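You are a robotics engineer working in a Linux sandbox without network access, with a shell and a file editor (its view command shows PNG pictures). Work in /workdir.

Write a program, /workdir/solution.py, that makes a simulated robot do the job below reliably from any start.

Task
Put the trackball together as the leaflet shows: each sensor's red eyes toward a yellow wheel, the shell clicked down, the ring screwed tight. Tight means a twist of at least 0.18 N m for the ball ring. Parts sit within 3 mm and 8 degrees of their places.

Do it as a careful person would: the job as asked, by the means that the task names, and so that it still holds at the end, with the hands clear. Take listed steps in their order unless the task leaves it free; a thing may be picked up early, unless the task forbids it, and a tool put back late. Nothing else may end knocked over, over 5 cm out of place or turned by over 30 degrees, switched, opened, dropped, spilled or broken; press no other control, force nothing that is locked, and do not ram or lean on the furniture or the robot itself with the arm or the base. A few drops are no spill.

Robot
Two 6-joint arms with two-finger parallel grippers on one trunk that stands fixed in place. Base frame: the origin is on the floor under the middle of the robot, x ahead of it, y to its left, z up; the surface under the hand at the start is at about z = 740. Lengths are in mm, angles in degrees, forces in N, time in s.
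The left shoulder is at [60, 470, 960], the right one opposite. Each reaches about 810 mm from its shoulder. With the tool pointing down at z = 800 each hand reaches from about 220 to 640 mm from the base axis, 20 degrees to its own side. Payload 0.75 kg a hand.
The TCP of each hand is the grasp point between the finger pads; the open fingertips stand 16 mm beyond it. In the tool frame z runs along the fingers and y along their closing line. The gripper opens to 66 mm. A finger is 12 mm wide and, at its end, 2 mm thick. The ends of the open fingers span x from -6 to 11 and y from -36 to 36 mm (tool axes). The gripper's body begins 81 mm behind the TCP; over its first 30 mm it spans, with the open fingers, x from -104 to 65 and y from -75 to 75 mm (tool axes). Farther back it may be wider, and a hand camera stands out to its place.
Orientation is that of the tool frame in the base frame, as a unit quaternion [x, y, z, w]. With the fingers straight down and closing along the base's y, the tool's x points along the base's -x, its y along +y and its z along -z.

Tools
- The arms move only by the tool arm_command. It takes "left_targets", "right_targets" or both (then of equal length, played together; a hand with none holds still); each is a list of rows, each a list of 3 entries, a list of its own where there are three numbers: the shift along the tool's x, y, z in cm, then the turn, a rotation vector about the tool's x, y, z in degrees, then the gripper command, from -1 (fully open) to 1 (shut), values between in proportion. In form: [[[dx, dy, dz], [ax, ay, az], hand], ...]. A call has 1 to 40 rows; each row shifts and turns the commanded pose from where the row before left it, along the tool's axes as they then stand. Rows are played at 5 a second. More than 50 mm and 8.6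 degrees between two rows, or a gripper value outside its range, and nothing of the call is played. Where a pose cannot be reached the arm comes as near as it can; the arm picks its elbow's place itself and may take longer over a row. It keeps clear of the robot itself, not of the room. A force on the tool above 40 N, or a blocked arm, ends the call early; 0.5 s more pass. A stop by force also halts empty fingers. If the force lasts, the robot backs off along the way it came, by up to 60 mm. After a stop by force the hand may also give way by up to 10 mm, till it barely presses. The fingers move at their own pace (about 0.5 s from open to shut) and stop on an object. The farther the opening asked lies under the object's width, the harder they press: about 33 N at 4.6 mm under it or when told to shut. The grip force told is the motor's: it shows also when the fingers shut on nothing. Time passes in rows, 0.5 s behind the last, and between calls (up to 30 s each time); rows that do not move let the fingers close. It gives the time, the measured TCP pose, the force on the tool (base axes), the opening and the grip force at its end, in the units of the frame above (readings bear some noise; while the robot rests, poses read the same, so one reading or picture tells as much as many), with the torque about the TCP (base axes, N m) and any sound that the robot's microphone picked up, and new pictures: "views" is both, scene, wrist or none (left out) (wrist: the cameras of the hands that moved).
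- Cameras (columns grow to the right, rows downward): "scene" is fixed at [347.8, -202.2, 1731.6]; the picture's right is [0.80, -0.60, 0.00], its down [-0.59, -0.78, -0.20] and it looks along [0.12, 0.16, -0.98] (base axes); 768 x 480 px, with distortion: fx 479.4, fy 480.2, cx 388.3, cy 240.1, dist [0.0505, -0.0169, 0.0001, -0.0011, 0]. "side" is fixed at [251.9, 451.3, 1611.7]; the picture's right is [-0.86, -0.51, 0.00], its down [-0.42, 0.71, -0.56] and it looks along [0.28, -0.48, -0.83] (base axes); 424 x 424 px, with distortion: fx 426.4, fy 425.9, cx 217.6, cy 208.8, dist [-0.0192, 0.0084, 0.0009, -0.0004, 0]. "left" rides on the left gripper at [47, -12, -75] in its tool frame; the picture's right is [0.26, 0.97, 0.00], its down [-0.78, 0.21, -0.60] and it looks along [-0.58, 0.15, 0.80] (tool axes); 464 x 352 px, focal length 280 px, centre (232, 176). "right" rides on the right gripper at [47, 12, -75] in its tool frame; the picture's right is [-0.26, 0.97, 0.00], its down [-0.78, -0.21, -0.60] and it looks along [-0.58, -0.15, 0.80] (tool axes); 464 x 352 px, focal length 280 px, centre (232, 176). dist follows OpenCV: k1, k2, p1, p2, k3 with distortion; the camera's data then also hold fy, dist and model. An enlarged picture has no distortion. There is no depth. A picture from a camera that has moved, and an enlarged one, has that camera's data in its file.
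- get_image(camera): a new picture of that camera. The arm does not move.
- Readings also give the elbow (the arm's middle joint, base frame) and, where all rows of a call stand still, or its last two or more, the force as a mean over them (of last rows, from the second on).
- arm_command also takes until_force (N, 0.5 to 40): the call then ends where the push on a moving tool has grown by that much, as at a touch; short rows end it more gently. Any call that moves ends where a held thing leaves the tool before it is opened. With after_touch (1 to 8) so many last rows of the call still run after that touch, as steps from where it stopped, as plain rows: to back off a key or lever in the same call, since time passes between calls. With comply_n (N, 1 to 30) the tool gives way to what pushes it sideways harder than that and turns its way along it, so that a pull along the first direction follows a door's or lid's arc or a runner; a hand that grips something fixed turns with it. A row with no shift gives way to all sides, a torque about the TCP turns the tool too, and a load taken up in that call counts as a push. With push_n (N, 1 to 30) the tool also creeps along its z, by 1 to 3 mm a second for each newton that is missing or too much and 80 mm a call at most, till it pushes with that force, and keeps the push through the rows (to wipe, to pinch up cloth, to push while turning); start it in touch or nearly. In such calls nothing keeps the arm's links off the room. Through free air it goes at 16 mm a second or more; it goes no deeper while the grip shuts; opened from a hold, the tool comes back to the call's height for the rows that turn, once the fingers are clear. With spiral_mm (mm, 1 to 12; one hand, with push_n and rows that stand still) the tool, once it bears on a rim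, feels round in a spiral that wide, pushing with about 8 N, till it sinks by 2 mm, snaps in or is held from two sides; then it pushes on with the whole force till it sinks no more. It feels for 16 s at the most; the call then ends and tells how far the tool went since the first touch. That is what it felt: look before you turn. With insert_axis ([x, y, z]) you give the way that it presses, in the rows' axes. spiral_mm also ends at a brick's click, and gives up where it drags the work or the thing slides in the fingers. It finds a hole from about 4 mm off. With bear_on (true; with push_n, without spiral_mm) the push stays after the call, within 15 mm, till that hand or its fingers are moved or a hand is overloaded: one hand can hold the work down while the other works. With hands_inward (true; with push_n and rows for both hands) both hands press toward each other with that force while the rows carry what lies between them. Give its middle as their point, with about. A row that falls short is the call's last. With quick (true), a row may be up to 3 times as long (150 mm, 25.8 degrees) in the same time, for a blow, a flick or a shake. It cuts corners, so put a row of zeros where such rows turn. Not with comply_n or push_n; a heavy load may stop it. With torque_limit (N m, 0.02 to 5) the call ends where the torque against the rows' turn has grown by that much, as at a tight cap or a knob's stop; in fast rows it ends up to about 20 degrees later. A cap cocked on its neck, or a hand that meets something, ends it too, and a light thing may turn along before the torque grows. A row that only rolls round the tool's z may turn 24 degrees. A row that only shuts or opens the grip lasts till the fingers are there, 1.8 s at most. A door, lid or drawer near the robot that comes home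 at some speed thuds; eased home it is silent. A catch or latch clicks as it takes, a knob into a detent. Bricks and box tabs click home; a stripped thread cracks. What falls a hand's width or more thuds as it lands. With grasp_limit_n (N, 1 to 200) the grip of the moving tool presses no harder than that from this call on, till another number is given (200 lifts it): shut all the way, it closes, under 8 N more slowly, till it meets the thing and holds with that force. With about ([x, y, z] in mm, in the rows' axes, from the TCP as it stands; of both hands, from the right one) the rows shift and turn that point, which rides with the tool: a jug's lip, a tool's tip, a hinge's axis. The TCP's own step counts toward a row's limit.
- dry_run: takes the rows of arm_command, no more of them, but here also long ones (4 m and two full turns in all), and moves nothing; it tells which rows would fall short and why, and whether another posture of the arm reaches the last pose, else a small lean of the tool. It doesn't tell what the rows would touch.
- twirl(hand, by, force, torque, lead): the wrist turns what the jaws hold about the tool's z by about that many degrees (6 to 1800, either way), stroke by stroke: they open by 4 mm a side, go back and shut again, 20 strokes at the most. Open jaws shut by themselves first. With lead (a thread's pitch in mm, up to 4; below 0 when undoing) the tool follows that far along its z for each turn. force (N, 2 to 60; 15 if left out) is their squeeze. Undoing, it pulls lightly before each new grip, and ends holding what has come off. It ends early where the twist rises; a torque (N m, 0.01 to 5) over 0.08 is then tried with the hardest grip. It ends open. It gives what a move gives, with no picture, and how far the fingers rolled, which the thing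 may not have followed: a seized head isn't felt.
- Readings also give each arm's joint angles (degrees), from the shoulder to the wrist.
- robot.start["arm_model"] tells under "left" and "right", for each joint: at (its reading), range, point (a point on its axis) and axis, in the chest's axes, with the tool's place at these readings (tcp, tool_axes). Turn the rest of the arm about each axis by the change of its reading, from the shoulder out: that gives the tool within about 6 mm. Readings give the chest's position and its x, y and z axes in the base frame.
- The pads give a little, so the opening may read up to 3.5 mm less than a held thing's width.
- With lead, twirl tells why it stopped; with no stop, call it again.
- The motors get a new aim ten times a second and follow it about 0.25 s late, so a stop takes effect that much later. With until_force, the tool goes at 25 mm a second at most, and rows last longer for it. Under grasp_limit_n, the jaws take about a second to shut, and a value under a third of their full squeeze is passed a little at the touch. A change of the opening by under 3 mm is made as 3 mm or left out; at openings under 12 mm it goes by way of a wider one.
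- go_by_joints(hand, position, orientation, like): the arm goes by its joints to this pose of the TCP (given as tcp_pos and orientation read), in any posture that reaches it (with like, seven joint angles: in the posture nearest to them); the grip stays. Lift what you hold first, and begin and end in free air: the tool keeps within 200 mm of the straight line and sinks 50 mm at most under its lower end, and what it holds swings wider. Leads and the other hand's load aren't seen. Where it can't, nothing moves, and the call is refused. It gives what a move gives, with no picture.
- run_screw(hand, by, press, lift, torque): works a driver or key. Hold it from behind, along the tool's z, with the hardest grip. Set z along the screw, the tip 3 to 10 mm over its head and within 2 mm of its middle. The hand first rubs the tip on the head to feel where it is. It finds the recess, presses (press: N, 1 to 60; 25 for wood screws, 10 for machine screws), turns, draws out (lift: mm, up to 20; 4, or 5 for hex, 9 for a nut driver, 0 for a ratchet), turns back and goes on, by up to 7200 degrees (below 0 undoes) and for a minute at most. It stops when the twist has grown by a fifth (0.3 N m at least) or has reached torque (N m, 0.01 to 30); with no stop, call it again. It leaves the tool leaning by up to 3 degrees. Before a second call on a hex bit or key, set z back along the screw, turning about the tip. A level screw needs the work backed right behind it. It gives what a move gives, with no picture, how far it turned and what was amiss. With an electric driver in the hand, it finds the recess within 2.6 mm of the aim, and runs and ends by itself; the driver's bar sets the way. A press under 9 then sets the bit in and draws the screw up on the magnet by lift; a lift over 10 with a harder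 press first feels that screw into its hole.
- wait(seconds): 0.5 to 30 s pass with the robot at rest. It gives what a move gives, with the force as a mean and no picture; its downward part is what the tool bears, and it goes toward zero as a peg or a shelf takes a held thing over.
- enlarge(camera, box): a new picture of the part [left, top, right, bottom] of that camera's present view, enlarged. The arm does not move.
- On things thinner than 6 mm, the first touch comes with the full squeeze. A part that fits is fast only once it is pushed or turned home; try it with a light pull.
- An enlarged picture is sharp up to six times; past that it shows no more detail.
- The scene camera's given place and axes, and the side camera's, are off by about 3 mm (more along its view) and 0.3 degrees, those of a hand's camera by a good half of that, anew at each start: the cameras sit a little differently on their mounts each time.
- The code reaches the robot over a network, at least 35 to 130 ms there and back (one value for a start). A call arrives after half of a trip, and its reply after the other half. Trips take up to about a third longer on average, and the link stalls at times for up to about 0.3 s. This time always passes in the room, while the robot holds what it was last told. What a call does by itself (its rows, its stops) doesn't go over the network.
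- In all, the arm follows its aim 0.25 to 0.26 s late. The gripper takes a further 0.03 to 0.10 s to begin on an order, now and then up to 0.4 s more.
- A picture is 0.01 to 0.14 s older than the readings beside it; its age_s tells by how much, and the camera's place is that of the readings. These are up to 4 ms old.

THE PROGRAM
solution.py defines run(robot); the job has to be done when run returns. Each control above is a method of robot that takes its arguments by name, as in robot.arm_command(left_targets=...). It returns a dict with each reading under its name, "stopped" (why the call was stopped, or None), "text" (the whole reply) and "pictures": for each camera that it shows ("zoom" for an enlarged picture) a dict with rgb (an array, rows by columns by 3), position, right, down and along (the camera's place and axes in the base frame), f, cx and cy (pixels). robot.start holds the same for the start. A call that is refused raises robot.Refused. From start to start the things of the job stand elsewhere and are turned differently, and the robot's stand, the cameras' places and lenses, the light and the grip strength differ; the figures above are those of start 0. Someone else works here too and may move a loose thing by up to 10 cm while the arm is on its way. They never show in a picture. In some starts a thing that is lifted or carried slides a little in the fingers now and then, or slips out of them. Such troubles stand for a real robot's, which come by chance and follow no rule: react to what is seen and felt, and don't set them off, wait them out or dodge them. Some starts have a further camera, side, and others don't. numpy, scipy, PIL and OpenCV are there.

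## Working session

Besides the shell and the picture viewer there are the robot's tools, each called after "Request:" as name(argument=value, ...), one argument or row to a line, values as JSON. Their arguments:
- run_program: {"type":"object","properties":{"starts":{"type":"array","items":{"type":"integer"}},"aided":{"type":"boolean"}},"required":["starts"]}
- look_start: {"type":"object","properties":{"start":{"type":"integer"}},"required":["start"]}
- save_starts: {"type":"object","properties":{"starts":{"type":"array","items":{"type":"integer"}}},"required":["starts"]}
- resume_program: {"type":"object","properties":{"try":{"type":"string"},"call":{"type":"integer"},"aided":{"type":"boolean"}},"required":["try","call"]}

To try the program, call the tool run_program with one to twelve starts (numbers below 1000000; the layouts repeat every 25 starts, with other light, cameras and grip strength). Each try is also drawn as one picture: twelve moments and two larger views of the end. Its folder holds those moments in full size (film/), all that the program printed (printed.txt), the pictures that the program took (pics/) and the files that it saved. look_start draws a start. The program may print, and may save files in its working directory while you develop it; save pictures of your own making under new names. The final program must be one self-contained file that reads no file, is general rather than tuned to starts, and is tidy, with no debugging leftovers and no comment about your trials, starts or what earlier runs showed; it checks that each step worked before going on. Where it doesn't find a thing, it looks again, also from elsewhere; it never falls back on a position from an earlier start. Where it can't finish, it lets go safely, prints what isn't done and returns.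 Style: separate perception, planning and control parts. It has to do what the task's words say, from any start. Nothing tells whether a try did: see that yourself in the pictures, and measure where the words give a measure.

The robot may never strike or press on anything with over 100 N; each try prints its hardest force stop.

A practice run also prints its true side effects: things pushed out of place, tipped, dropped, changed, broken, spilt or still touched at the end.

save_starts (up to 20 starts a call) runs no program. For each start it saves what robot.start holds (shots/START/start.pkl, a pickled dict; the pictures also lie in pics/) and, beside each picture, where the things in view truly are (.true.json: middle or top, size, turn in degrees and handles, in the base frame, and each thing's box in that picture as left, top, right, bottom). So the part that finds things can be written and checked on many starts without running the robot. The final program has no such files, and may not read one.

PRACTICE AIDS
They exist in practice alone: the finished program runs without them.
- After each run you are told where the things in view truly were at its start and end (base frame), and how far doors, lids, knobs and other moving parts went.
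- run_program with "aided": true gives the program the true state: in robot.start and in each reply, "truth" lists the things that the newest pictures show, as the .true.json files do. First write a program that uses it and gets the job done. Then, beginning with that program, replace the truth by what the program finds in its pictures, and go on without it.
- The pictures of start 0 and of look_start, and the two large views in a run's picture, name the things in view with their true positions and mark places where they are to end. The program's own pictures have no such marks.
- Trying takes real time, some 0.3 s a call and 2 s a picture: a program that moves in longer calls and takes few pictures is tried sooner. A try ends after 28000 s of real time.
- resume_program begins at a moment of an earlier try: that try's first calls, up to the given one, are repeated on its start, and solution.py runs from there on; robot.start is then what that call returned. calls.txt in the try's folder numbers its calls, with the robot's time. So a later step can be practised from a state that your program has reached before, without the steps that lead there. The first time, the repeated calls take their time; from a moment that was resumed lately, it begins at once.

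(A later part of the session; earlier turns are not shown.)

Request:
run_program(
  starts=[154,155,157,163,165,144,145,149,147,127,128,131],
)

```text
start 154: the program ran to its end; ended at 790 s after 507 calls; force stops 0; side effects: none; picture: runs/048_start154/film.png
truly, at the start (base frame, mm): trackball base middle [496.0, -31.0, 752.0], turned -99.0 degrees; encoder roller middle [550.0, 197.0, 758.0], turned 80.0 degrees; sensor board middle [552.0, 118.0, 762.0], turned -90.0 degrees; encoder roller middle [425.0, 209.0, 752.0], turned 134.0 degrees; sensor board middle [478.0, 118.0, 762.0], turned -90.0 degrees; idler roller middle [466.0, 170.0, 756.0], turned -27.0 degrees; tracker ball middle [478.0, -303.0, 769.0], turned 11.0 degrees; trackball shell middle [512.0, -209.0, 766.0], turned -83.0 degrees; ball ring middle [497.0, -370.0, 754.0], turned -161.0 degrees; shell holder middle [524.0, -253.0, 754.0], turned -83.0 degrees; roller holder middle [520.0, 170.0, 754.0], turned -90.0 degrees
truly, at the end (base frame, mm): trackball base middle [289.0, 19.0, 752.0], turned -102.0 degrees; encoder roller middle [326.0, 24.0, 760.0], turned -102.0 degrees; sensor board middle [255.0, 3.0, 760.0], turned -12.0 degrees; encoder roller middle [284.0, -3.0, 760.0], turned -12.0 degrees; sensor board middle [332.0, 54.0, 760.0], turned -102.0 degrees; idler roller middle [289.0, 35.0, 760.0], turned 33.0 degrees; tracker ball middle [301.0, 16.0, 771.0], turned -1.0 degrees; trackball shell middle [289.0, 19.0, 764.0], turned -102.0 degrees; ball ring middle [301.0, 16.0, 780.0], turned 35.0 degrees
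Setback: the base is not where it was.
Setback: the ring is not on the neck.
The trackball is assembled.

start 155: the program ran to its end; ended at 2204 s after 1289 calls; force stops 0; side effects: none; picture: runs/048_start155/film.png
truly, at the start (base frame, mm): trackball base middle [486.0, 16.0, 752.0], turned 9.0 degrees; encoder roller middle [434.0, 276.0, 752.0], turned -159.0 degrees; sensor board middle [574.0, 159.0, 762.0], turned -84.0 degrees; encoder roller middle [383.0, 174.0, 748.0], turned -38.0 degrees; sensor board middle [500.0, 152.0, 762.0], turned -84.0 degrees; idler roller middle [524.0, 234.0, 756.0], turned 18.0 degrees; tracker ball middle [574.0, -210.0, 769.0], turned 10.0 degrees; trackball shell middle [435.0, -166.0, 766.0], turned 91.0 degrees; ball ring middle [459.0, -274.0, 755.0], turned -155.0 degrees; shell holder middle [531.0, -196.0, 754.0], turned -83.0 degrees; roller holder middle [537.0, 208.0, 754.0], turned -84.0 degrees
truly, at the end (base frame, mm): trackball base middle [307.0, 22.0, 752.0], turned 4.0 degrees; encoder roller middle [329.0, 23.0, 760.0], turned 94.0 degrees; sensor board middle [303.0, 236.0, 741.0], turned 32.0 degrees; encoder roller middle [292.0, 56.0, 760.0], turned 4.0 degrees; sensor board middle [331.0, -7.0, 760.0], turned 94.0 degrees; idler roller middle [292.0, 18.0, 760.0], turned -41.0 degrees; tracker ball middle [574.0, -210.0, 769.0], turned 10.0 degrees; trackball shell middle [435.0, -166.0, 766.0], turned 91.0 degrees; ball ring middle [459.0, -274.0, 755.0], turned -155.0 degrees
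Setback: the sensor cannot be seated as it is held.
Setback: the sensor is not where it was.
Setback: the sensor is not where it was.
Setback: the sensor is not where it was.
Setback: the sensor is not where it was.
Setback: the sensor is not where it was.
Setback: the sensor is not where it was.
Setback: the sensor is not where it was.
Setback: the sensor is not where it was.
Setback: the sensor is not where it was.
Setback: the sensor is not where it was.
Setback: the sensor is not where it was.
Setback: the sensor is not where it was.
Setback: the sensor is not where it was.
Setback: the sensor is not where it was.
Setback: the sensor is not where it was.
Setback: the sensor is not where it was.
Setback: the sensor is not where it was.
Setback: the sensor is not where it was.
Setback: the sensor is not where it was.
Setback: the sensor is not where it was.
Setback: the sensor is not where it was.
Setback: the sensor is not where it was.
Setback: the sensor is not where it was.
Setback: the sensor is not where it was.
Not done: the sensor is not fitted; the shell is not fitted; the ball is not fitted; the ring is not fitted; the ring is not tight.

start 157: the program ran to its end; ended at 1873 s after 991 calls; force stops 0; side effects: none; picture: runs/048_start157/film.png
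truly, at the start (base frame, mm): trackball base middle [551.0, -22.0, 752.0], turned -98.0 degrees; encoder roller middle [582.0, 232.0, 758.0], turned 88.0 degrees; sensor board middle [552.0, 118.0, 762.0], turned -90.0 degrees; encoder roller middle [518.0, 208.0, 763.0], turned -90.0 degrees; sensor board middle [478.0, 118.0, 762.0], turned -90.0 degrees; idler roller middle [440.0, 75.0, 751.0], turned 65.0 degrees; tracker ball middle [567.0, -313.0, 773.0], turned -77.0 degrees; trackball shell middle [478.0, -202.0, 766.0], turned 152.0 degrees; ball ring middle [445.0, -354.0, 753.0], turned -5.0 degrees; shell holder middle [516.0, -251.0, 754.0], turned -77.0 degrees; roller holder middle [520.0, 170.0, 754.0], turned -90.0 degrees
truly, at the end (base frame, mm): trackball base middle [288.0, 28.0, 752.0], turned -84.0 degrees; encoder roller middle [289.0, 6.0, 760.0], turned 6.0 degrees; sensor board middle [296.0, 233.0, 743.0], turned -89.0 degrees; encoder roller middle [322.0, 43.0, 760.0], turned -84.0 degrees; sensor board middle [260.0, 3.0, 760.0], turned 6.0 degrees; idler roller middle [284.0, 43.0, 760.0], turned 51.0 degrees; tracker ball middle [567.0, -313.0, 773.0], turned -77.0 degrees; trackball shell middle [478.0, -202.0, 766.0], turned 152.0 degrees; ball ring middle [445.0, -354.0, 753.0], turned -5.0 degrees
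Setback: the base is not where it was.
Setback: the right arm was stopped in row 5 (right hand): the held thing left the tool; the commanded pose is now the measured one.
Setback: the right arm was stopped in row 5 (right hand): the held thing left the tool; the commanded pose is now the measured one.
Setback: the grip on the encoder roller failed.
Setback: the sensor cannot be seated as it is held.
Setback: the sensor is not where it was.
Setback: the sensor is not where it was.
Setback: the sensor is not where it was.
Setback: the sensor is not where it was.
Setback: the sensor is not where it was.
Setback: the sensor is not where it was.
Setback: the sensor is not where it was.
Setback: the sensor is not where it was.
Setback: the sensor is not where it was.
Setback: the sensor is not where it was.
Setback: the sensor is not where it was.
Setback: the sensor is not where it was.
Setback: the sensor is not where it was.
Setback: the sensor is not where it was.
Setback: the sensor is not where it was.
Setback: the sensor is not where it was.
Setback: the sensor is not where it was.
Setback: the sensor is not where it was.
Setback: the sensor is not where it was.
Setback: the sensor is not where it was.
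Not done: the sensor is not fitted; the sensor is not fitted; the shell is not fitted; the ball is not fitted; the ring is not fitted; the ring is not tight.

start 163: the program ran to its end; ended at 843 s after 492 calls; force stops 0; side effects: none; picture: runs/048_start163/film.png
truly, at the start (base frame, mm): trackball base middle [579.0, -27.0, 752.0], turned -25.0 degrees; encoder roller middle [586.0, 164.0, 758.0], turned -78.0 degrees; sensor board middle [552.0, 118.0, 762.0], turned -90.0 degrees; encoder roller middle [518.0, 208.0, 763.0], turned -90.0 degrees; sensor board middle [478.0, 118.0, 762.0], turned -90.0 degrees; idler roller middle [406.0, 183.0, 746.0], turned 77.0 degrees; tracker ball middle [567.0, -331.0, 773.0], turned -102.0 degrees; trackball shell middle [550.0, -208.0, 766.0], turned -102.0 degrees; ball ring middle [440.0, -323.0, 752.0], turned -89.0 degrees; shell holder middle [547.0, -253.0, 754.0], turned -102.0 degrees; roller holder middle [520.0, 170.0, 754.0], turned -90.0 degrees
truly, at the end (base frame, mm): trackball base middle [293.0, 14.0, 752.0], turned -30.0 degrees; encoder roller middle [312.0, 2.0, 760.0], turned 60.0 degrees; sensor board middle [297.0, -24.0, 760.0], turned 60.0 degrees; encoder roller middle [299.0, 50.0, 760.0], turned -30.0 degrees; sensor board middle [273.0, 65.0, 760.0], turned -30.0 degrees; idler roller middle [278.0, 18.0, 760.0], turned -75.0 degrees; tracker ball middle [299.0, 25.0, 771.0], turned -105.0 degrees; trackball shell middle [293.0, 14.0, 764.0], turned -30.0 degrees; ball ring middle [299.0, 25.0, 780.0], turned 102.0 degrees
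Setback: the right arm was stopped in row 4 (right hand): the held thing left the tool; the commanded pose is now the measured one.
The trackball is assembled.

start 165: the program ran to its end; ended at 697 s after 442 calls; force stops 0; side effects: none; picture: runs/048_start165/film.png
truly, at the start (base frame, mm): trackball base middle [473.0, 28.0, 752.0], turned 142.0 degrees; encoder roller middle [561.0, 362.0, 748.0], turned -25.0 degrees; sensor board middle [576.0, 165.0, 762.0], turned -91.0 degrees; encoder roller middle [412.0, 233.0, 748.0], turned 67.0 degrees; sensor board middle [502.0, 166.0, 762.0], turned -91.0 degrees; idler roller middle [514.0, 253.0, 756.0], turned -37.0 degrees; tracker ball middle [606.0, -318.0, 769.0], turned -55.0 degrees; trackball shell middle [485.0, -164.0, 766.0], turned -14.0 degrees; ball ring middle [483.0, -296.0, 754.0], turned -13.0 degrees; shell holder middle [564.0, -207.0, 754.0], turned -91.0 degrees; roller holder middle [545.0, 218.0, 754.0], turned -91.0 degrees
truly, at the end (base frame, mm): trackball base middle [298.0, 38.0, 752.0], turned 141.0 degrees; encoder roller middle [287.0, 3.0, 760.0], turned 141.0 degrees; sensor board middle [301.0, 76.0, 760.0], turned -129.0 degrees; encoder roller middle [281.0, 53.0, 760.0], turned -129.0 degrees; sensor board middle [310.0, -15.0, 760.0], turned 141.0 degrees; idler roller middle [313.0, 31.0, 760.0], turned -84.0 degrees; tracker ball middle [291.0, 29.0, 771.0], turned -62.0 degrees; trackball shell middle [298.0, 38.0, 764.0], turned 141.0 degrees; ball ring middle [291.0, 29.0, 780.0], turned 173.0 degrees
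The trackball is assembled.

start 144: the program ran to its end; ended at 734 s after 462 calls; force stops 0; side effects: none; picture: runs/048_start144/film.png
truly, at the start (base frame, mm): trackball base middle [569.0, -24.0, 752.0], turned 103.0 degrees; encoder roller middle [453.0, 281.0, 748.0], turned -5.0 degrees; sensor board middle [573.0, 120.0, 762.0], turned -80.0 degrees; encoder roller middle [505.0, 143.0, 758.0], turned -161.0 degrees; sensor board middle [500.0, 107.0, 762.0], turned -80.0 degrees; idler roller middle [534.0, 56.0, 746.0], turned -27.0 degrees; tracker ball middle [566.0, -293.0, 769.0], turned 5.0 degrees; trackball shell middle [494.0, -179.0, 766.0], turned 76.0 degrees; ball ring middle [465.0, -348.0, 755.0], turned -138.0 degrees; shell holder middle [520.0, -250.0, 754.0], turned -90.0 degrees; roller holder middle [532.0, 166.0, 754.0], turned -80.0 degrees
truly, at the end (base frame, mm): trackball base middle [321.0, 33.0, 752.0], turned 94.0 degrees; encoder roller middle [287.0, 18.0, 760.0], turned 94.0 degrees; sensor board middle [350.0, 57.0, 760.0], turned -176.0 degrees; encoder roller middle [320.0, 56.0, 760.0], turned -176.0 degrees; sensor board middle [289.0, -12.0, 760.0], turned 94.0 degrees; idler roller middle [325.0, 18.0, 760.0], turned 49.0 degrees; tracker ball middle [308.0, 33.0, 771.0], turned 8.0 degrees; trackball shell middle [321.0, 33.0, 764.0], turned 94.0 degrees; ball ring middle [308.0, 33.0, 780.0], turned 43.0 degrees
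The trackball is assembled.

start 145: the program ran to its end; ended at 2154 s after 1145 calls; force stops 0; side effects: none; picture: runs/048_start145/film.png
truly, at the start (base frame, mm): trackball base middle [439.0, 24.0, 752.0], turned -171.0 degrees; encoder roller middle [469.0, 117.0, 748.0], turned -2.0 degrees; sensor board middle [577.0, 166.0, 762.0], turned -93.0 degrees; encoder roller middle [552.0, 396.0, 748.0], turned -52.0 degrees; sensor board middle [503.0, 170.0, 762.0], turned -93.0 degrees; idler roller middle [520.0, 234.0, 756.0], turned -75.0 degrees; tracker ball middle [544.0, -282.0, 773.0], turned -102.0 degrees; trackball shell middle [497.0, -147.0, 766.0], turned -15.0 degrees; ball ring middle [454.0, -308.0, 753.0], turned 167.0 degrees; shell holder middle [524.0, -204.0, 754.0], turned -102.0 degrees; roller holder middle [547.0, 220.0, 754.0], turned -93.0 degrees
truly, at the end (base frame, mm): trackball base middle [296.0, 40.0, 752.0], turned -170.0 degrees; encoder roller middle [274.0, 37.0, 760.0], turned -80.0 degrees; sensor board middle [302.0, 245.0, 741.0], turned 30.0 degrees; encoder roller middle [315.0, 9.0, 760.0], turned -170.0 degrees; sensor board middle [269.0, 67.0, 760.0], turned -81.0 degrees; idler roller middle [311.0, 46.0, 760.0], turned -35.0 degrees; tracker ball middle [544.0, -282.0, 773.0], turned -102.0 degrees; trackball shell middle [497.0, -147.0, 766.0], turned -15.0 degrees; ball ring middle [454.0, -308.0, 753.0], turned 167.0 degrees
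Setback: the sensor cannot be seated as it is held.
Setback: the sensor is not where it was.
Setback: the sensor is not where it was.
Setback: the sensor is not where it was.
Setback: the sensor is not where it was.
Setback: the sensor is not where it was.
Setback: the sensor is not where it was.
Setback: the sensor is not where it was.
Setback: the sensor is not where it was.
Setback: the sensor is not where it was.
Setback: the sensor is not where it was.
Setback: the sensor is not where it was.
Setback: the sensor is not where it was.
Setback: the sensor is not where it was.
Setback: the sensor is not where it was.
Setback: the sensor is not where it was.
Setback: the grip on the sensor failed.
Setback: the grip on the sensor failed.
Setback: the sensor is not where it was.
Setback: the sensor is not where it was.
Setback: the sensor is not where it was.
Setback: the sensor is not where it was.
Setback: the sensor is not where it was.
Setback: the sensor is not where it was.
Setback: the sensor is not where it was.
Not done: the sensor is not fitted; the shell is not fitted; the ball is not fitted; the ring is not fitted; the ring is not tight.

start 149: the program ran to its end; ended at 766 s after 478 calls; force stops 0; side effects: none; picture: runs/048_start149/film.png
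truly, at the start (base frame, mm): trackball base middle [530.0, 15.0, 752.0], turned -85.0 degrees; encoder roller middle [539.0, 216.0, 758.0], turned -40.0 degrees; sensor board middle [545.0, 148.0, 762.0], turned -97.0 degrees; encoder roller middle [442.0, 308.0, 748.0], turned 38.0 degrees; sensor board middle [472.0, 158.0, 762.0], turned -97.0 degrees; idler roller middle [555.0, 283.0, 756.0], turned -23.0 degrees; tracker ball middle [545.0, -274.0, 773.0], turned -93.0 degrees; trackball shell middle [474.0, -133.0, 766.0], turned 79.0 degrees; ball ring middle [440.0, -275.0, 755.0], turned 170.0 degrees; roller holder middle [520.0, 204.0, 754.0], turned -97.0 degrees; shell holder middle [513.0, -201.0, 754.0], turned -93.0 degrees
truly, at the end (base frame, mm): trackball base middle [284.0, 23.0, 752.0], turned -69.0 degrees; encoder roller middle [312.0, 47.0, 760.0], turned -69.0 degrees; sensor board middle [264.0, -9.0, 760.0], turned 21.0 degrees; encoder roller middle [292.0, 1.0, 760.0], turned 21.0 degrees; sensor board middle [301.0, 75.0, 760.0], turned -69.0 degrees; idler roller middle [276.0, 36.0, 760.0], turned 66.0 degrees; tracker ball middle [296.0, 27.0, 771.0], turned -99.0 degrees; trackball shell middle [284.0, 23.0, 764.0], turned -69.0 degrees; ball ring middle [296.0, 27.0, 780.0], turned -19.0 degrees
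Setback: the left arm was stopped in row 4 (left hand): the held thing left the tool; the commanded pose is now the measured one.
The trackball is assembled.

start 147: the program ran to its end; ended at 816 s after 488 calls; force stops 0; side effects: none; picture: runs/048_start147/film.png
truly, at the start (base frame, mm): trackball base middle [510.0, 41.0, 752.0], turned 119.0 degrees; encoder roller middle [515.0, 258.0, 763.0], turned -90.0 degrees; sensor board middle [502.0, 168.0, 762.0], turned -90.0 degrees; encoder roller middle [449.0, 280.0, 758.0], turned -78.0 degrees; sensor board middle [428.0, 168.0, 762.0], turned -90.0 degrees; idler roller middle [324.0, 292.0, 746.0], turned 93.0 degrees; tracker ball middle [475.0, -252.0, 769.0], turned -118.0 degrees; trackball shell middle [402.0, -130.0, 764.0], turned 166.0 degrees; ball ring middle [381.0, -289.0, 753.0], turned 116.0 degrees; shell holder middle [470.0, -200.0, 754.0], turned -90.0 degrees; roller holder middle [470.0, 220.0, 754.0], turned -90.0 degrees
truly, at the end (base frame, mm): trackball base middle [298.0, 49.0, 752.0], turned 114.0 degrees; encoder roller middle [272.0, 23.0, 760.0], turned 114.0 degrees; sensor board middle [284.0, -4.0, 760.0], turned 114.0 degrees; encoder roller middle [290.0, 70.0, 760.0], turned -156.0 degrees; sensor board middle [317.0, 82.0, 760.0], turned -156.0 degrees; idler roller middle [308.0, 37.0, 760.0], turned 69.0 degrees; tracker ball middle [287.0, 44.0, 771.0], turned -156.0 degrees; trackball shell middle [298.0, 49.0, 764.0], turned 114.0 degrees; ball ring middle [287.0, 44.0, 780.0], turned -73.0 degrees; roller holder middle [468.0, 220.0, 754.0], turned -90.0 degrees; shell holder middle [470.0, -200.0, 754.0], turned -90.0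 degrees
Setback: the grip on the base failed.
Setback: the left arm was stopped in row 4 (left hand): the held thing left the tool; the commanded pose is now the measured one.
The trackball is assembled.

start 127: the program ran to its end; ended at 889 s after 540 calls; force stops 0; side effects: none; picture: runs/048_start127/film.png
truly, at the start (base frame, mm): trackball base middle [468.0, 28.0, 752.0], turned -87.0 degrees; encoder roller middle [540.0, 254.0, 763.0], turned -93.0 degrees; sensor board middle [522.0, 164.0, 762.0], turned -93.0 degrees; encoder roller middle [495.0, 336.0, 748.0], turned -159.0 degrees; sensor board middle [448.0, 168.0, 762.0], turned -93.0 degrees; idler roller middle [475.0, 248.0, 756.0], turned 146.0 degrees; tracker ball middle [556.0, -272.0, 773.0], turned -90.0 degrees; trackball shell middle [485.0, -136.0, 766.0], turned -26.0 degrees; ball ring middle [485.0, -305.0, 755.0], turned -141.0 degrees; shell holder middle [520.0, -200.0, 754.0], turned -90.0 degrees; roller holder middle [493.0, 218.0, 754.0], turned -93.0 degrees; trackball leaflet middle [789.0, -94.0, 873.0], turned -88.0 degrees
truly, at the end (base frame, mm): trackball base middle [288.0, 18.0, 752.0], turned -82.0 degrees; encoder roller middle [321.0, 35.0, 760.0], turned -82.0 degrees; sensor board middle [316.0, 65.0, 760.0], turned -82.0 degrees; encoder roller middle [290.0, -4.0, 760.0], turned 8.0 degrees; sensor board middle [261.0, -8.0, 760.0], turned 8.0 degrees; idler roller middle [283.0, 33.0, 760.0], turned 53.0 degrees; tracker ball middle [301.0, 20.0, 771.0], turned -84.0 degrees; trackball shell middle [288.0, 18.0, 764.0], turned -82.0 degrees; ball ring middle [301.0, 20.0, 780.0], turned 48.0 degrees; roller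 holder middle [492.0, 218.0, 754.0], turned -93.0 degrees
Setback: the idler roller is not where it was.
Setback: the right arm was stopped in row 6 (right hand): the held thing left the tool; the commanded pose is now the measured one.
The trackball is assembled.

start 128: the program ran to its end; ended at 863 s after 504 calls; force stops 0; side effects: none; picture: runs/048_start128/film.png
truly, at the start (base frame, mm): trackball base middle [503.0, 30.0, 752.0], turned -94.0 degrees; encoder roller middle [587.0, 295.0, 756.0], turned -114.0 degrees; sensor board middle [552.0, 168.0, 762.0], turned -90.0 degrees; encoder roller middle [446.0, 139.0, 757.0], turned -174.0 degrees; sensor board middle [478.0, 167.0, 762.0], turned -90.0 degrees; idler roller middle [566.0, 122.0, 749.0], turned -67.0 degrees; tracker ball middle [570.0, -276.0, 773.0], turned -64.0 degrees; trackball shell middle [490.0, -140.0, 766.0], turned 42.0 degrees; ball ring middle [425.0, -292.0, 753.0], turned 111.0 degrees; shell holder middle [515.0, -205.0, 754.0], turned -95.0 degrees; roller holder middle [520.0, 220.0, 754.0], turned -90.0 degrees; trackball leaflet middle [762.0, -12.0, 873.0], turned -98.0 degrees
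truly, at the end (base frame, mm): trackball base middle [285.0, 27.0, 752.0], turned -96.0 degrees; encoder roller middle [282.0, 5.0, 760.0], turned -6.0 degrees; sensor board middle [252.0, 8.0, 760.0], turned -6.0 degrees; encoder roller middle [321.0, 37.0, 760.0], turned -96.0 degrees; sensor board middle [324.0, 67.0, 760.0], turned -96.0 degrees; idler roller middle [283.0, 43.0, 760.0], turned -141.0 degrees; tracker ball middle [297.0, 26.0, 771.0], turned -76.0 degrees; trackball shell middle [285.0, 27.0, 764.0], turned -96.0 degrees; ball ring middle [298.0, 26.0, 780.0], turned -61.0 degrees
Setback: the right arm was stopped in row 10 (right hand): the held thing left the tool; the commanded pose is now the measured one.
The trackball is assembled.

start 131: the program ran to its end; ended at 757 s after 454 calls; force stops 0; side effects: none; picture: runs/048_start131/film.png
truly, at the start (base frame, mm): trackball base middle [459.0, 29.0, 752.0], turned 111.0 degrees; encoder roller middle [572.0, 207.0, 758.0], turned 75.0 degrees; sensor board middle [552.0, 168.0, 762.0], turned -90.0 degrees; encoder roller middle [518.0, 258.0, 763.0], turned -90.0 degrees; sensor board middle [478.0, 168.0, 762.0], turned -90.0 degrees; idler roller middle [422.0, 199.0, 749.0], turned 152.0 degrees; tracker ball middle [536.0, -311.0, 773.0], turned -99.0 degrees; trackball shell middle [463.0, -180.0, 766.0], turned 48.0 degrees; ball ring middle [455.0, -319.0, 755.0], turned 32.0 degrees; shell holder middle [511.0, -234.0, 754.0], turned -99.0 degrees; roller holder middle [520.0, 220.0, 754.0], turned -90.0 degrees; trackball leaflet middle [743.0, -31.0, 873.0], turned -92.0 degrees
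truly, at the end (base frame, mm): trackball base middle [300.0, 35.0, 752.0], turned 112.0 degrees; encoder roller middle [291.0, 56.0, 760.0], turned -158.0 degrees; sensor board middle [320.0, 67.0, 760.0], turned -158.0 degrees; encoder roller middle [272.0, 10.0, 760.0], turned 112.0 degrees; sensor board middle [284.0, -18.0, 760.0], turned 112.0 degrees; idler roller middle [308.0, 21.0, 760.0], turned 67.0 degrees; tracker ball middle [288.0, 30.0, 771.0], turned -107.0 degrees; trackball shell middle [300.0, 35.0, 764.0], turned 112.0 degrees; ball ring middle [288.0, 30.0, 780.0], turned -158.0 degrees
The trackball is assembled.
```

```bash
cd /workdir && cp solution.py solution_048.py && cat src/50_grips.py
```

```text
# ----------------------------------------------------------------------------- planning: grips

class Handling:
    """How a kind of thing is gripped and seated. Grips and turns are lists of (cost, pose in the thing's frame).

    Turns leave the thing as good as it was; twists are turns that it makes by itself as the fingers close.
    The fingertips are clear of it at clear mm over their grip. It is let go at one of the drops, in mm over its
    seat, after being lined up entry mm higher.
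    """

    def __init__(self, width, openings, grips, turns=None, twists=None, clear=12.0, entry=10.5, drops=(0.0,)):
        self.width, self.openings, self.grips = width, openings, sorted(grips, key=cost_of)
        self.turns = turns or [(0.0, np.eye(4))]
        self.twists = twists or self.turns
        self.clear, self.entry, self.drops = clear, entry, drops

    def holds(self, opening):
        return self.width - 4.0 < opening < self.width + 1.2


def cost_of(option):
    return option[0]


def either_way(*sizes):
    return [0] + [side * size for size in sizes for side in SIDES]


def grips_at(point, depth, spins, pitches, cost=0.0, frame=np.eye(4)):
    """Grips from above with the fingertips so deep beyond a point, pitched about their closing line."""
    return [(cost + 0.7 * abs(pitch), frame @ pose(point, turn(Z * spin) @ turn(Y * pitch) @ DOWN) @ pose(Z * depth))
            for spin in spins for pitch in pitches]


def roller_grips(middle, shifts):
    costs = {(shift, depth): abs(shift) + 7 * (4 - depth) for shift in shifts for depth in (4.0, 2.5)}
    return [grip for (shift, depth), cost in costs.items()
            for grip in grips_at((middle + shift, 0, 0), depth, (0, 180), either_way(12, 24), cost)]


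def endwise(length):
    grips = [grip for y in either_way(2.5) for grip in grips_at((0, y, 0), 2.5, (90, 270), (0,), 2 * abs(y))]
    return Handling(length, (length + 13, length + 8), grips, rolls(either_way(12, 24, 36)))


def rolls(angles, spins=(0,), cost=0.6):
    return [(cost * abs(roll), pose(rotation=turn(Z * spin) @ turn(X * roll))) for roll in angles for spin in spins]


def free(frames):
    return [(0.0, frame) for frame in frames]


def handles(width, places, spins, depths):
    """Parts of the base, each given by a seat and a place along it, by which the base can be dragged."""
    pitches = either_way(10, 18, 24, 30, 36)
    grips = [grip for (seat, x), depth in itertools.product(places, depths)
             for grip in grips_at((x, 0, -depth), 0.0, spins, pitches, 3 * (depths[0] - depth), seat)]
    return Handling(width, (width + 13, width + 9), grips)


HANDLINGS = {
    ENCODER: Handling(12.0, (24, 20, 17), roller_grips(4.75, either_way(5)), rolls(either_way(10, 20, 30, 40))),
    IDLER: Handling(12.0, (24, 20, 17), roller_grips(0, (0,)), rolls(either_way(10, 20, 30, 40), (0, 180))),
    SENSOR: Handling(24.0, (36, 32), grips_at((0, 0, 5), 4.0, (0, 180), either_way(8, 16, 24, 32)),
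                     twists=rolls(either_way(5, 10), cost=3.0), clear=13.0, entry=11.5),
    SHELL: Handling(45.4, (58, 54), grips_at((0, NECK, 27.2), 0.0, range(0, 360, 30), (0,))
                    + grips_at((0, NECK, 27.9), 0.0, range(0, 360, 30), either_way(8, 15)[1:]), clear=8.0, entry=8.0),
    BALL: Handling(38.1, (54, 47), grips_at((0, 0, 0), 4.0, (0,), (0,)),
                   free(turned(range(0, 360, 30), either_way(12, 24, 36))),
                   clear=14.0, entry=8.5, drops=(14.5, 17.5, 20.5)),
    RING: Handling(53.2, (66, 61), grips_at((0, 0, 3), 0.0, (0,), either_way(12, 24)), free(turned(range(0, 360, 20))),
                   clear=10.0, entry=6.0),
}
FORKS = [(IDLER_SEAT, -16.3), (IDLER_SEAT, 16.3)] + [(seat, 24.8) for seat in ENCODER_SEATS]
HANDLES = [handles(12.7, FORKS, (0, 180), (6, 3)),
           handles(7.65, FORKS, (90, 270), (6, 3)),
           handles(40.2, [(IDLER_SEAT, 0.0)], (90, 270), (6, 3)),
           handles(30.2, [(seat, -0.5) for seat in SENSOR_SEATS], (0, 180), (8.5,))]
BY_THE_WHEEL = Handling(20.0, (32, 27), grips_at((-21.2, 0, 0), 4.0, (0, 180), either_way(12, 24)),
                        rolls(either_way(10, 20, 30)), clear=16.0)
MAKESHIFTS = {ENCODER: [endwise(52.0), BY_THE_WHEEL], IDLER: [endwise(35.0)]}
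RESTS_ON_THE_TABLE = (ENCODER, IDLER, SHELL, RING)
DETOUR = 70.0

Stance = collections.namedtuple("Stance", "cost hand opening")
Pick = collections.namedtuple("Pick", "cost arm thing handling grip offset opening progress")


def above(hand, height):
    """The hand drawn back upward in the plane of its fingers."""
    return shifted(hand, unit(Z - hand[2, 1] * hand[:3, 1]) * height)


def best_stance(arm, options, handling, bodies, limit=np.inf):
    """The cheapest of the (cost, hand) options that is in reach and leaves room for the fingers, or None."""
    best = None
    strained = [(cost + 0.3 * angle(hand[:3, 2], -Z) + arm.chain.stretch(hand), hand) for cost, hand in options]
    for cost, hand in sorted(strained, key=cost_of):
        if cost >= limit:
            break
        if not arm.chain.works_at(hand, above(hand, 35)) or room(above(hand, 1.5), handling.width, bodies)[0] < -0.5:
            continue
        for rank, opening in enumerate(handling.openings):
            tips, body = np.min([room(above(hand, height), opening, bodies) for height in (1.5, 10)], 0)
            total = cost + 6 * rank + 4 * max(0, 3.5 - tips) ** 2 + max(0, 20 - body)
            if tips > -0.8 and body > 5 and total < limit:
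                best, limit = Stance(total, hand, opening), total
    return best


def plan_seating(arm, goal, grip, bodies, limit=np.inf, keenness=0.0):
    """How to stand the hand to let go of a part, held in this grip, at its goal; keenness is the cost of turning it."""
    handling, now = HANDLINGS[goal.shape], arm.hand
    hands = [(2 * cost + 15 * rank, shifted(goal.frame, Z * drop) @ spin @ grip)
             for cost, spin in handling.turns for rank, drop in enumerate(handling.drops)]
    options = [(cost + keenness * gap(now, hand)[1], hand) for cost, hand in hands]
    return best_stance(arm, options, handling, bodies, limit)


def plan_pick(arm, thing, handling, bodies, onward, dislike):
    """The cheapest way to take a thing, or None.

    onward(grip, limit) gives the cost of going on with a grip and how far, from 0 to 1, that gets the thing;
    dislike(hand) gives a further cost of the hand's pose.
    """
    best, limit = None, np.inf
    for cost, grip in handling.grips:
        hands = [(extra, thing.frame @ twist @ grip) for extra, twist in handling.twists]
        options = [(extra + dislike(hand), hand) for extra, hand in hands]
        stance = best_stance(arm, options, handling, bodies, limit - cost)
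        if stance is not None:
            further, progress = onward(grip, limit - cost - stance.cost)
            if cost + stance.cost + further < limit:
                limit = cost + stance.cost + further
                best = Pick(limit, arm, thing, handling, grip, inv(thing.frame) @ stance.hand, stance.opening, progress)
    return best


def plan_fetch(arm, part, bench, seat, dislike):
    """How to take a part for a seat, if need be by way of a free spot on the table; with no seat, only to put it by."""
    bodies = bench.bodies(part)
    detour = DETOUR if part.shape in RESTS_ON_THE_TABLE else np.inf

    def onward(grip, limit):
        stance = seat and plan_seating(arm, bench.part_in(seat), grip, bodies, min(limit, detour))
        return (stance.cost, 1) if stance else (detour, 0)

    picks = [plan_pick(arm, part, HANDLINGS[part.shape], bodies, onward, dislike)]
    if not (picks[0] and picks[0].cost < detour):
        picks += [plan_pick(arm, part, makeshift, bodies, lambda grip, limit: (detour + 10, 0), dislike)
                  for makeshift in MAKESHIFTS.get(part.shape, ())]
    return cheapest(picks)


def plan_glimpse(arm, thing):
    """A grip that heeds no other thing, from over which the thing can be looked at."""
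    return plan_pick(arm, thing, HANDLINGS[thing.shape], [], lambda grip, limit: (0.0, 0), lambda hand: 0.0)


def cheapest(plans):
    return min(filter(None, plans), key=cost_of, default=None)


def plan_screw_grip(arm, bench, height):
    """The hand, turned as it is now, with its last joint's axis on the neck's and the fingertips at that height."""
    axes = inv(bench.base.frame)[:3, :3] @ arm.hand[:3, :3]
    return bench.base.frame @ pose((0, NECK, height), turn_between(axes[:, 2], -Z) @ axes) @ pose(X * TIP[0, 3])
```

```bash
cd /workdir && cat src/70_job.py
```

```text
# ----------------------------------------------------------------------------- control: the job

MOST_STEPS, MOST_SETBACKS = 120, 25
TRIAL_OFFSETS = [(0, 0), (0, 0), (0.9, 0), (-0.9, 0), (0, 0.9), (0, -0.9)]
OUTLOOKS = [(400, 120), (400, 320), (250, 220)]
STROKE = 160.0
TWIST = 0.28


class Job:
    """Does whatever the state of the bench calls for next, and looks afresh after every setback."""

    def __init__(self, robot):
        self.robot, self.bench = robot, Bench()
        self.arms = [Arm(robot, "left"), Arm(robot, "right")]
        self.working = self.arms[0]
        self.bound_for = None
        self.failed_grips = []

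    def run(self):
        setbacks, unsure = 0, True
        for _ in range(MOST_STEPS):
            try:
                if unsure:
                    self.regroup()
                unsure = False
                self.advance()
            except Setback as setback:
                print(f"Setback: {setback}.")
                log(f"Setback: {setback}.")  #dev
                setbacks, unsure = setbacks + 1, True
            if self.bench.tight or setbacks >= MOST_SETBACKS:
                break

    def advance(self):
        bench = self.bench
        seat = bench.empty[0] if bench.empty else None
        loaded = next((arm for arm in self.arms if arm.load), None)
        covering_shells = [shell for shell in bench.loose(SHELL) if bench.covers_base(shell)]
        if loaded and (self.bound_for is None or self.bound_for is not seat):
            self.lay_down(loaded)
        elif covering_shells:
            self.fetch(covering_shells, None)
        elif not bench.shell.filled and np.linalg.norm((bench.neck - WORK_SPOT)[:2]) > 45:
            self.drag_base()
        elif loaded:
            self.seat_load(loaded, seat)
        elif seat is None:
            self.tighten()
        elif seat.doubtful:
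            self.check_seat(seat)
        elif seat is bench.shell and not bench.inspected:
            self.inspect()
        elif bench.loose(seat.shape):
            self.fetch(bench.loose(seat.shape), seat)
        else:
            self.search_base(seat)

    # --- getting clear and looking

    def regroup(self):
        """Get both arms out of the way and see where everything is."""
        for arm in self.arms:
            if not arm.calibrated and not arm.load and arm.hand[2, 3] > TRANSIT:
                arm.calibrated = calibrate_mount(arm)
            self.withdraw(arm)
            arm.doubt_errors()
        if self.bound_for is self.bench.shell:
            self.bound_for = None
        self.survey()

    def withdraw(self, arm):
        if arm.load and not arm.handling.holds(arm.opening):
            arm.load = None
        if not arm.load and arm.asked == 0:
            arm.let_go(min(arm.opening + 10, FULL_OPENING))
        arm.go_home()

    def engage(self, arm):
        """Make room for this arm to work."""
        if arm is not self.working:
            self.working.park()
            self.working = arm

    @property
    def held(self):
        return [arm.load for arm in self.arms if arm.load]

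    def survey(self):
        """Find the things with the fixed cameras, and the base with the hands' if these don't show it."""
        bench, sightings = self.bench, []
        for camera, most_trust in (("scene", np.inf), ("side", 0.85)):
            wanted = bench.lacking(sightings, self.held) if sightings else KINDS
            if wanted and camera in self.robot.start["pictures"]:
                views = table_views(self.robot, camera, View(self.robot.start["pictures"][camera]))
                found = things_on(Map(views))
                sightings += [(min(trust, most_trust), thing) for trust, thing in found if thing.shape in wanted]
                log('survey', camera, ' '.join('%s(%.0f %.0f %.0f;%.0f)%.1f' % (name_of(t.shape)[:8], *t.place, heading(t.frame[:3, 0]), c) for c, t in sightings))  #dev
        bench.renew(sightings, self.held)
        if bench.base is None:
            self.search_table(BASE)

    def search_table(self, shape):
        """Seek a thing from several places high over the table with the hands' cameras."""
        for arm in [arm for arm in self.arms if not arm.load]:
            self.engage(arm)
            for x, y in OUTLOOKS:
                arm.asked = FULL_OPENING
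                arm.travel(pose((x, arm.sign * y, TABLE + 250), DOWN))
                whole = View(self.robot.start["pictures"][arm.side], arm.hand @ arm.mount)
                chart = Map(table_views(self.robot, arm.side, whole), own_fingers(arm))
                sightings = [(trust, thing) for trust, thing in things_on(chart) if thing.shape is shape]
                log('survey', arm.side, ' '.join('%s(%.0f %.0f %.0f;%.0f)%.1f' % (name_of(t.shape)[:8], *t.place, heading(t.frame[:3, 0]), c) for c, t in sightings))  #dev
                if any(trust >= 1 for trust, _ in sightings):
                    self.bench.renew(sightings, self.held)
                    return
        self.bench.missed = []
        raise Setback(f"no {KINDS[shape].name} is to be seen")

    def in_sight(self, arm, *without):
        """All that may hide something from the hand's camera."""
        return own_fingers(arm) + ([arm.carried.body] if arm.load else []) + self.bench.bodies(*without)

    def see_base(self, arm):
        """Find the base, or the shell on it, with the hand's camera, and learn the arm's errors by it."""
        bench, seen = self.bench, None
        shape, offset = (SHELL, SHELL_SEAT) if bench.shell.filled else (BASE, np.eye(4))
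        mark, others = Thing(shape, bench.base.frame @ offset), self.in_sight(arm, bench.base, bench.shell)
        if arm.oriented:
            seen = locate(view_of(arm, mark, 6), shape, rough_guesses(mark), others, 12)
        if seen is None:
            guesses = [level(mark.frame) @ lie for lie in turned(either_way(4, 8, 12, 16))]
            seen = locate(view_of(arm, mark, 25), shape, guesses, others, 30, swing=not arm.oriented)
        if seen is None:
            raise Setback("the base is not where it was")
        known = level(seen if arm.oriented else mark.frame)
        known[2, 3] = TABLE + offset[2, 3]
        doubt = (99, 99, 0.6, 0.25, 0.25, 99) if arm.oriented else (4, 4, 0.6, 0.25, 0.25, 0.6)
        bench.base.frame, arm.oriented = arm.learn_errors(seen, known, doubt) @ inv(offset), True
        log('   base', fmt(bench.base.frame), arm.zero_error)  #dev

    def see_holder(self, arm, part):
        """Learn the arm's errors by the holder that the part lies on or near, if any."""
        for holder in [thing for shape in HOLDERS for thing in self.bench.loose(shape)]:
            if holder.shape.clearance(apply(inv(holder.frame), [part.place]))[0] < 40:
                view, others = view_of(arm, holder, 10), self.in_sight(arm, holder)
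                seen = locate(view, holder.shape, [holder.frame], others, 16, swing=True, least_count=200)
                if seen is not None:
                    known = flat(*holder.place[:2], TABLE, heading(holder.frame[:3, 0]))
                    holder.frame = arm.learn_errors(seen, known, (2, 2, 0.8, 0.4, 0.4, 1.0))

    def see_part(self, arm, part, first):
        if first and part.shape is not SHELL:
            self.see_holder(arm, part)
        guesses, radius = (rough_guesses(part), 18) if first else ([part.frame], 6)
        seen = locate(view_of(arm, part, radius + 4), part.shape, guesses, self.in_sight(arm, part), radius)
        if seen is None:
            self.bench.missed.append(part)
            raise Setback(f"the {KINDS[part.shape].name} is not where it was")
        part.frame = self.rested(arm, part.shape, seen)

    def rested(self, arm, shape, seen):
        """Mend a pose that lies too low by the arm's errors and by the distance, which bare steel shows poorly."""
        if self.bench.sunk(shape, seen) > 1.0:
            known = shifted(seen, Z * self.bench.sunk(shape, seen))
            seen = arm.learn_errors(seen, known, (99, 99, 4.0 if shape is IDLER else 1.5, 99, 99, 99))
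            sight = (seen - arm.hand @ arm.mount)[:3, 3]
            log('   rested', self.bench.sunk(shape, seen), fmt(known))  #dev
            seen = shifted(seen, sight * self.bench.sunk(shape, seen) / sight[2])
        return seen

    def see_load(self, arm):
        """Find how the load sits in the fingers; if it isn't seen, it is taken to sit as before."""
        shape, others = arm.load.shape, own_fingers(arm) + self.bench.bodies()
        searches = [((0,), 5), (either_way(10, 20, 30), 12)]
        if shape is SENSOR:
            searches = [(range(-30, 31, 2), 5), (range(-60, 61, 3), 12)]
        for swivels, radius in searches:
            guesses = [arm.hand @ swivel(-6 * Z, Y * degrees) @ arm.load.frame for degrees in sorted(swivels, key=abs)]
            seen = locate(view_of(arm, arm.carried, radius + 3), shape, guesses, others, radius)
            if seen is not None:
                arm.load.frame = inv(arm.hand) @ seen
                return

    def see_seat(self, arm, seat):
        """Where the part that belongs in a seat is, if it is seen in or near it."""
        part, others = self.bench.part_in(seat), self.in_sight(arm, seat)
        view = view_of(arm, part, 10)
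        seen = locate(view, seat.shape, [part.frame], others, 4, least_score=0.6)
        if seen is None or not self.bench.is_seated(seat, seen):
            seen = locate(view, seat.shape, rough_guesses(part), others, 12)
        return seen

    def look_over_base(self, arm, hand=None):
        self.engage(arm)
        arm.asked = arm.asked if arm.load else FULL_OPENING
        arm.travel(pose(self.bench.neck + (-10, 0, 75), DOWN) if hand is None else hand)
        self.see_base(arm)

    def check_seat(self, seat):
        """Look at a seat from where its part shows best."""
        arm, part = self.working, self.bench.part_in(seat)
        glimpse = plan_glimpse(arm, part)
        self.look_over_base(arm, glimpse and shifted(part.frame @ glimpse.offset, 35 * Z))
        self.bench.account_for(seat, self.see_seat(arm, seat))

    def search_base(self, seat):
        """Seek a part that is nowhere on the table in its seat, then anywhere on the base, then on the table again."""
        bench, arm = self.bench, self.working
        self.check_seat(seat)
        for spin in (0, 70, -70):
            if seat.filled or bench.loose(seat.shape):
                return
            self.look_over_base(arm, pose(bench.neck + 90 * Z, turn(Z * spin) @ DOWN))
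            seen = find_on(view_of(arm, bench.base, 15), seat.shape, bench.base, self.in_sight(arm))
            if seen is not None:
                bench.account_for(seat, seen)
                return
        self.search_table(seat.shape)

    def inspect(self):
        """Check, before the shell hides them, that all inner parts are still in their seats."""
        bench, arm = self.bench, self.working
        self.look_over_base(arm)
        for seat in bench.inner:
            seen = self.see_seat(arm, seat)
            seat.filled = seen is not None and bench.is_seated(seat, seen)
            seat.doubtful = not seat.filled
        bench.inspected = True

    # --- taking and putting

    def take(self, pick, look, replan):
        """Approach a thing, looking at it on the way, and close the fingers on it; returns the grip that was used."""
        arm, thing = pick.arm, pick.thing
        self.engage(arm)
        hand, arm.asked = thing.frame @ pick.offset, pick.opening
        arm.travel(above(hand, max(40, TABLE + 60 - hand[2, 3])))
        look(True)
        now = arm.hand
        pick = replan(lambda hand: self.dislike(hand) + 0.15 * gap(now, hand)[1])
        if pick is None:
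            self.failed_grips.append(hand)
            raise Setback(f"there is no room to take the {KINDS[thing.shape].name}")
        log('pick', name_of(thing.shape), arm.side, fmt(thing.frame), 'cost %.0f' % pick.cost, 'w', pick.handling.width, pick.opening, 'prog', pick.progress, 'tilt %.0f' % angle((thing.frame @ pick.offset)[:3, 2], -Z))  #dev
        arm.asked = pick.opening
        arm.travel(above(thing.frame @ pick.offset, pick.handling.clear + 8))
        look(False)
        hand = thing.frame @ pick.offset
        if arm.enclose(hand, pick.handling.clear, 1.0 if thing.shape is SENSOR else 3.5):
            log('   at', rel(hand, arm.hand))  #dev
            arm.grip(0)
        log('   width', arm.opening)  #dev
        if arm.asked > 0 or not pick.handling.holds(arm.opening):
            self.failed_grips.append(hand)
            raise Setback(f"the grip on the {KINDS[thing.shape].name} failed")
        return pick

    def dislike(self, hand):
        gaps = [gap(hand, failed) for failed in self.failed_grips]
        return sum(40.0 for distance, twist in gaps if distance < 12 and twist < 15)

    def drag_base(self):
        """Slide the base to where both arms reach all of it from straight above."""
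        bench, lane = self.bench, plan_lane(self.bench)
        free_arms = [arm for arm in self.arms if not arm.load]
        if in_the_way(bench, lane) and len(free_arms) == 2:
            self.fetch(in_the_way(bench, lane), None)
            return
        pick = cheapest(plan_drag(arm, bench, lane, self.dislike) for arm in free_arms)
        if pick is None:
            raise Setback("the base is out of reach")
        arm = pick.arm
        pick = self.take(pick, lambda first: self.see_base(arm), lambda dislike: plan_drag(arm, bench, lane, dislike))
        start = arm.hand
        arm.haul([shifted(start, shift) for shift in lane[:int(pick.progress * (len(lane) - 1)) + 1]], 5.0)
        bench.base.frame = shifted(bench.base.frame, (arm.hand - start)[:3, 3] * [1, 1, 0])
        arm.let_go(pick.opening)
        arm.glide(arm.reachable(above(arm.hand, 35)), 4.0)
        self.see_base(arm)

    def fetch(self, parts, seat):
        """Pick up the handiest of these parts, for a seat or (with no seat) to put it aside."""
        bench = self.bench
        pick = cheapest(plan_fetch(arm, part, bench, seat, self.dislike) for arm in self.arms for part in parts)
        pick = pick or cheapest(plan_glimpse(arm, part) for arm in self.arms for part in parts)
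        if pick is None:
            raise Setback(f"the {KINDS[parts[0].shape].name} is out of reach")
        arm, part = pick.arm, pick.thing
        if seat is bench.shell:
            self.sight_for_shell(arm, pick.grip)
        elif not arm.oriented and not bench.covers_base(part):
            self.look_over_base(arm)
        pick = self.take(pick, lambda first: self.see_part(arm, part, first),
                         lambda dislike: plan_fetch(arm, part, bench, seat, dislike))
        bench.things.remove(part)
        arm.load, arm.handling = Thing(part.shape, inv(pick.grip)), pick.handling
        self.bound_for = seat if pick.progress else None
        self.draw_out(arm)
        self.see_load(arm)

    def draw_out(self, arm):
        """Lift the load straight up. If it takes its holder along, the arm is weighed down, and both are set back."""
        start = arm.hand
        lifted = arm.reachable(shifted(start, 32 * Z))
        for attempt in range(3):
            arm.follow(arm.line(arm.hand, lifted, 3.5))
            log('   lifted', (arm.hand - lifted)[:3, 3], arm.force)  #dev
            burden = lifted[2, 3] - arm.hand[2, 3] - arm.force[2]
            if burden < (10 if arm.load.shape is SENSOR else 17) + 0.5 * attempt:
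                return
            arm.follow(arm.line(arm.hand, shifted(start, 8 * Z), 3.5))
            if arm.sink(start) < 3.0:
                break
        name, arm.load = KINDS[arm.load.shape].name, None
        raise Setback(f"the {name} does not come free")

    def sight_for_shell(self, arm, grip):
        """See the base from where the hand will put the shell on it; the shell will hide it then."""
        self.engage(arm)
        for height in (50, 20):
            arm.travel(shifted(self.bench.part_in(self.bench.shell).frame @ grip, Z * height))
            self.see_base(arm)

    def stance_at(self, arm, seat, keenness):
        bench = self.bench
        stance = plan_seating(arm, bench.part_in(seat), inv(arm.load.frame), bench.bodies(), keenness=keenness)
        if stance is None:
            self.bound_for = None
            raise Setback(f"the {KINDS[seat.shape].name} cannot be seated as it is held")
        return stance

    def seat_load(self, arm, seat):
        bench, handling = self.bench, HANDLINGS[seat.shape]
        log('seat', name_of(seat.shape), arm.side)  #dev
        self.engage(arm)
        arm.travel(shifted(self.stance_at(arm, seat, 0.02).hand, Z * 36))
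        if seat is not bench.shell:
            self.see_base(arm)
        bench.inspected = bench.inspected and seat not in bench.inner
        for offset in TRIAL_OFFSETS:
            arm.travel(shifted(self.stance_at(arm, seat, 0.3).hand, Z * (handling.entry + 5)))
            if seat is not bench.shell:
                self.see_base(arm)
            self.see_load(arm)
            stance = self.stance_at(arm, seat, 0.3)
            hand = shifted(stance.hand, bench.part_in(seat).frame[:3, :2] @ offset)
            arm.settle(shifted(hand, Z * handling.entry), 0.5)
            arm.sounds = ""
            arm.sink(shifted(hand, -Z * (0 if any(handling.drops) else 3)))
            log('   down', rel(bench.part_in(seat).frame, arm.carried.frame))  #dev
            if arm.hand[2, 3] - hand[2, 3] < 3.2:
                break
        else:
            bench.inspected = False
            raise Setback(f"the {KINDS[seat.shape].name} does not go into its seat")
        if seat is bench.shell:
            self.press_shell(arm)
        seat.doubtful = not seat.filled
        arm.let_go(stance.opening)
        arm.glide(arm.reachable(above(arm.hand, 25)), 3.0)
        self.see_base(arm)
        if seat.doubtful:
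            seen = self.see_seat(arm, seat)
            if seen is None:
                raise Setback(f"the {KINDS[seat.shape].name} is not seen in its seat")
            bench.account_for(seat, seen)

    def press_shell(self, arm):
        """Press harder and harder until the shell is heard to snap in."""
        hand = arm.hand
        try:
            for force in range(6, 23, 2):
                if "snap" not in arm.sounds:
                    arm.lean(hand, -force * Z, 2)
                    log('      press', force, rel(hand, arm.hand), arm.force)  #dev
        finally:
            if "snap" in arm.sounds:
                self.bench.shell.filled, arm.load = True, None
        if "snap" not in arm.sounds:
            self.bench.inspected = False
            arm.relax()
            raise Setback("the shell does not snap in")

    def lay_down(self, arm):
        """Put the load on a free spot of the table."""
        self.engage(arm)
        stance = plan_laying_down(arm, self.bench)
        if stance is None:
            raise Setback("there is no room to put a part down")
        log('lay down', name_of(arm.load.shape), fmt(stance.hand))  #dev
        arm.travel(shifted(stance.hand, Z * 14))
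        arm.sink(shifted(stance.hand, -Z * 12))
        laid = arm.carried
        self.bench.things.append(Thing(laid.shape, shifted(laid.frame, Z * self.bench.sunk(*laid.body))))
        arm.let_go(stance.opening)
        arm.glide(arm.reachable(above(arm.hand, 25)), 4.0)

    # --- screwing the ring

    def tighten(self):
        """Turn the ring, stroke by stroke, until the wrist feels the twist that is asked for with some to spare."""
        bench = self.bench
        over_neck = pose(bench.neck + 42 * Z, DOWN)
        arm = min(self.arms, key=lambda arm: np.linalg.norm(arm.chain.wrist(over_neck)) - 60 * (arm is self.working))
        self.look_over_base(arm)
        height = self.ring_height(arm)
        for _ in range(5):
            arm.roll(-STROKE - 6 - arm.rolled, 24)
            idle = arm.idle_twist()
            grip = plan_screw_grip(arm, bench, height + 4)
            arm.settle(shifted(grip, 8 * Z), 0.8)
            if arm.sink(grip) < 3.0:
                arm.grip(0)
            log('stroke', _, 'idle %.2f' % idle, 'height %.1f' % height, 'width', arm.opening)  #dev
            if not HANDLINGS[RING].holds(arm.opening):
                raise Setback("the grip on the ring failed")
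            tight = self.screw(arm, idle + TWIST)
            arm.let_go(FULL_OPENING)
            arm.glide(shifted(arm.hand, 22 * Z), 4.0)
            self.see_base(arm)
            height = self.ring_height(arm)
            if tight and height < RING_SEAT[2, 3] - RING_TRAVEL + 1.3:
                bench.tight = True
                return
        raise Setback("the ring does not get tight")

    def ring_height(self, arm):
        """How high the ring sits on the neck."""
        bench, seen = self.bench, self.see_seat(arm, self.bench.ring)
        if seen is None or not bench.is_seated(bench.ring, seen):
            bench.ring.filled, bench.ring.doubtful = False, True
            raise Setback("the ring is not on the neck")
        return (inv(bench.base.frame) @ seen)[2, 3]

    def screw(self, arm, twist):
        """One stroke, in steps that get shorter as the twist rises; returns whether it was reached."""
        arm.lean(arm.hand, -4 * Z)
        step, arm.sounds = 1.5, ""
        while arm.rolled < STROKE - 10 and arm.twist < twist:
            step = np.clip((twist - arm.twist) / 0.02, 2, min(2 * step, 14))
            arm.roll(step, 7)
            log('      roll %.1f j6 %.1f twist %.2f' % (step, arm.rolled, arm.twist), arm.force)  #dev
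            if "pop" in arm.sounds:
                arm.sounds = ""
                self.press_shell(arm)
                return False
        return arm.twist >= twist

    # --- the end

    def leave(self):
        """Put down whatever is held and get both hands clear."""
        for arm in sorted(self.arms, key=lambda arm: arm is not self.working):
            for step in (self.withdraw, self.unload, Arm.park):
                try:
                    step(arm)
                except Setback as setback:
                    print(f"Setback: {setback}.")

    def unload(self, arm):
        if arm.load:
            self.lay_down(arm)

    def report(self):
        undone = [f"the {KINDS[seat.shape].name} is not fitted" for seat in self.bench.empty]
        undone += [] if self.bench.tight else ["the ring is not tight"]
        print("Not done: " + "; ".join(undone) + "." if undone else "The trackball is assembled.")


def run(robot):
    job = Job(robot)
    try:
        job.run()
    finally:
        job.leave()
        job.report()
```

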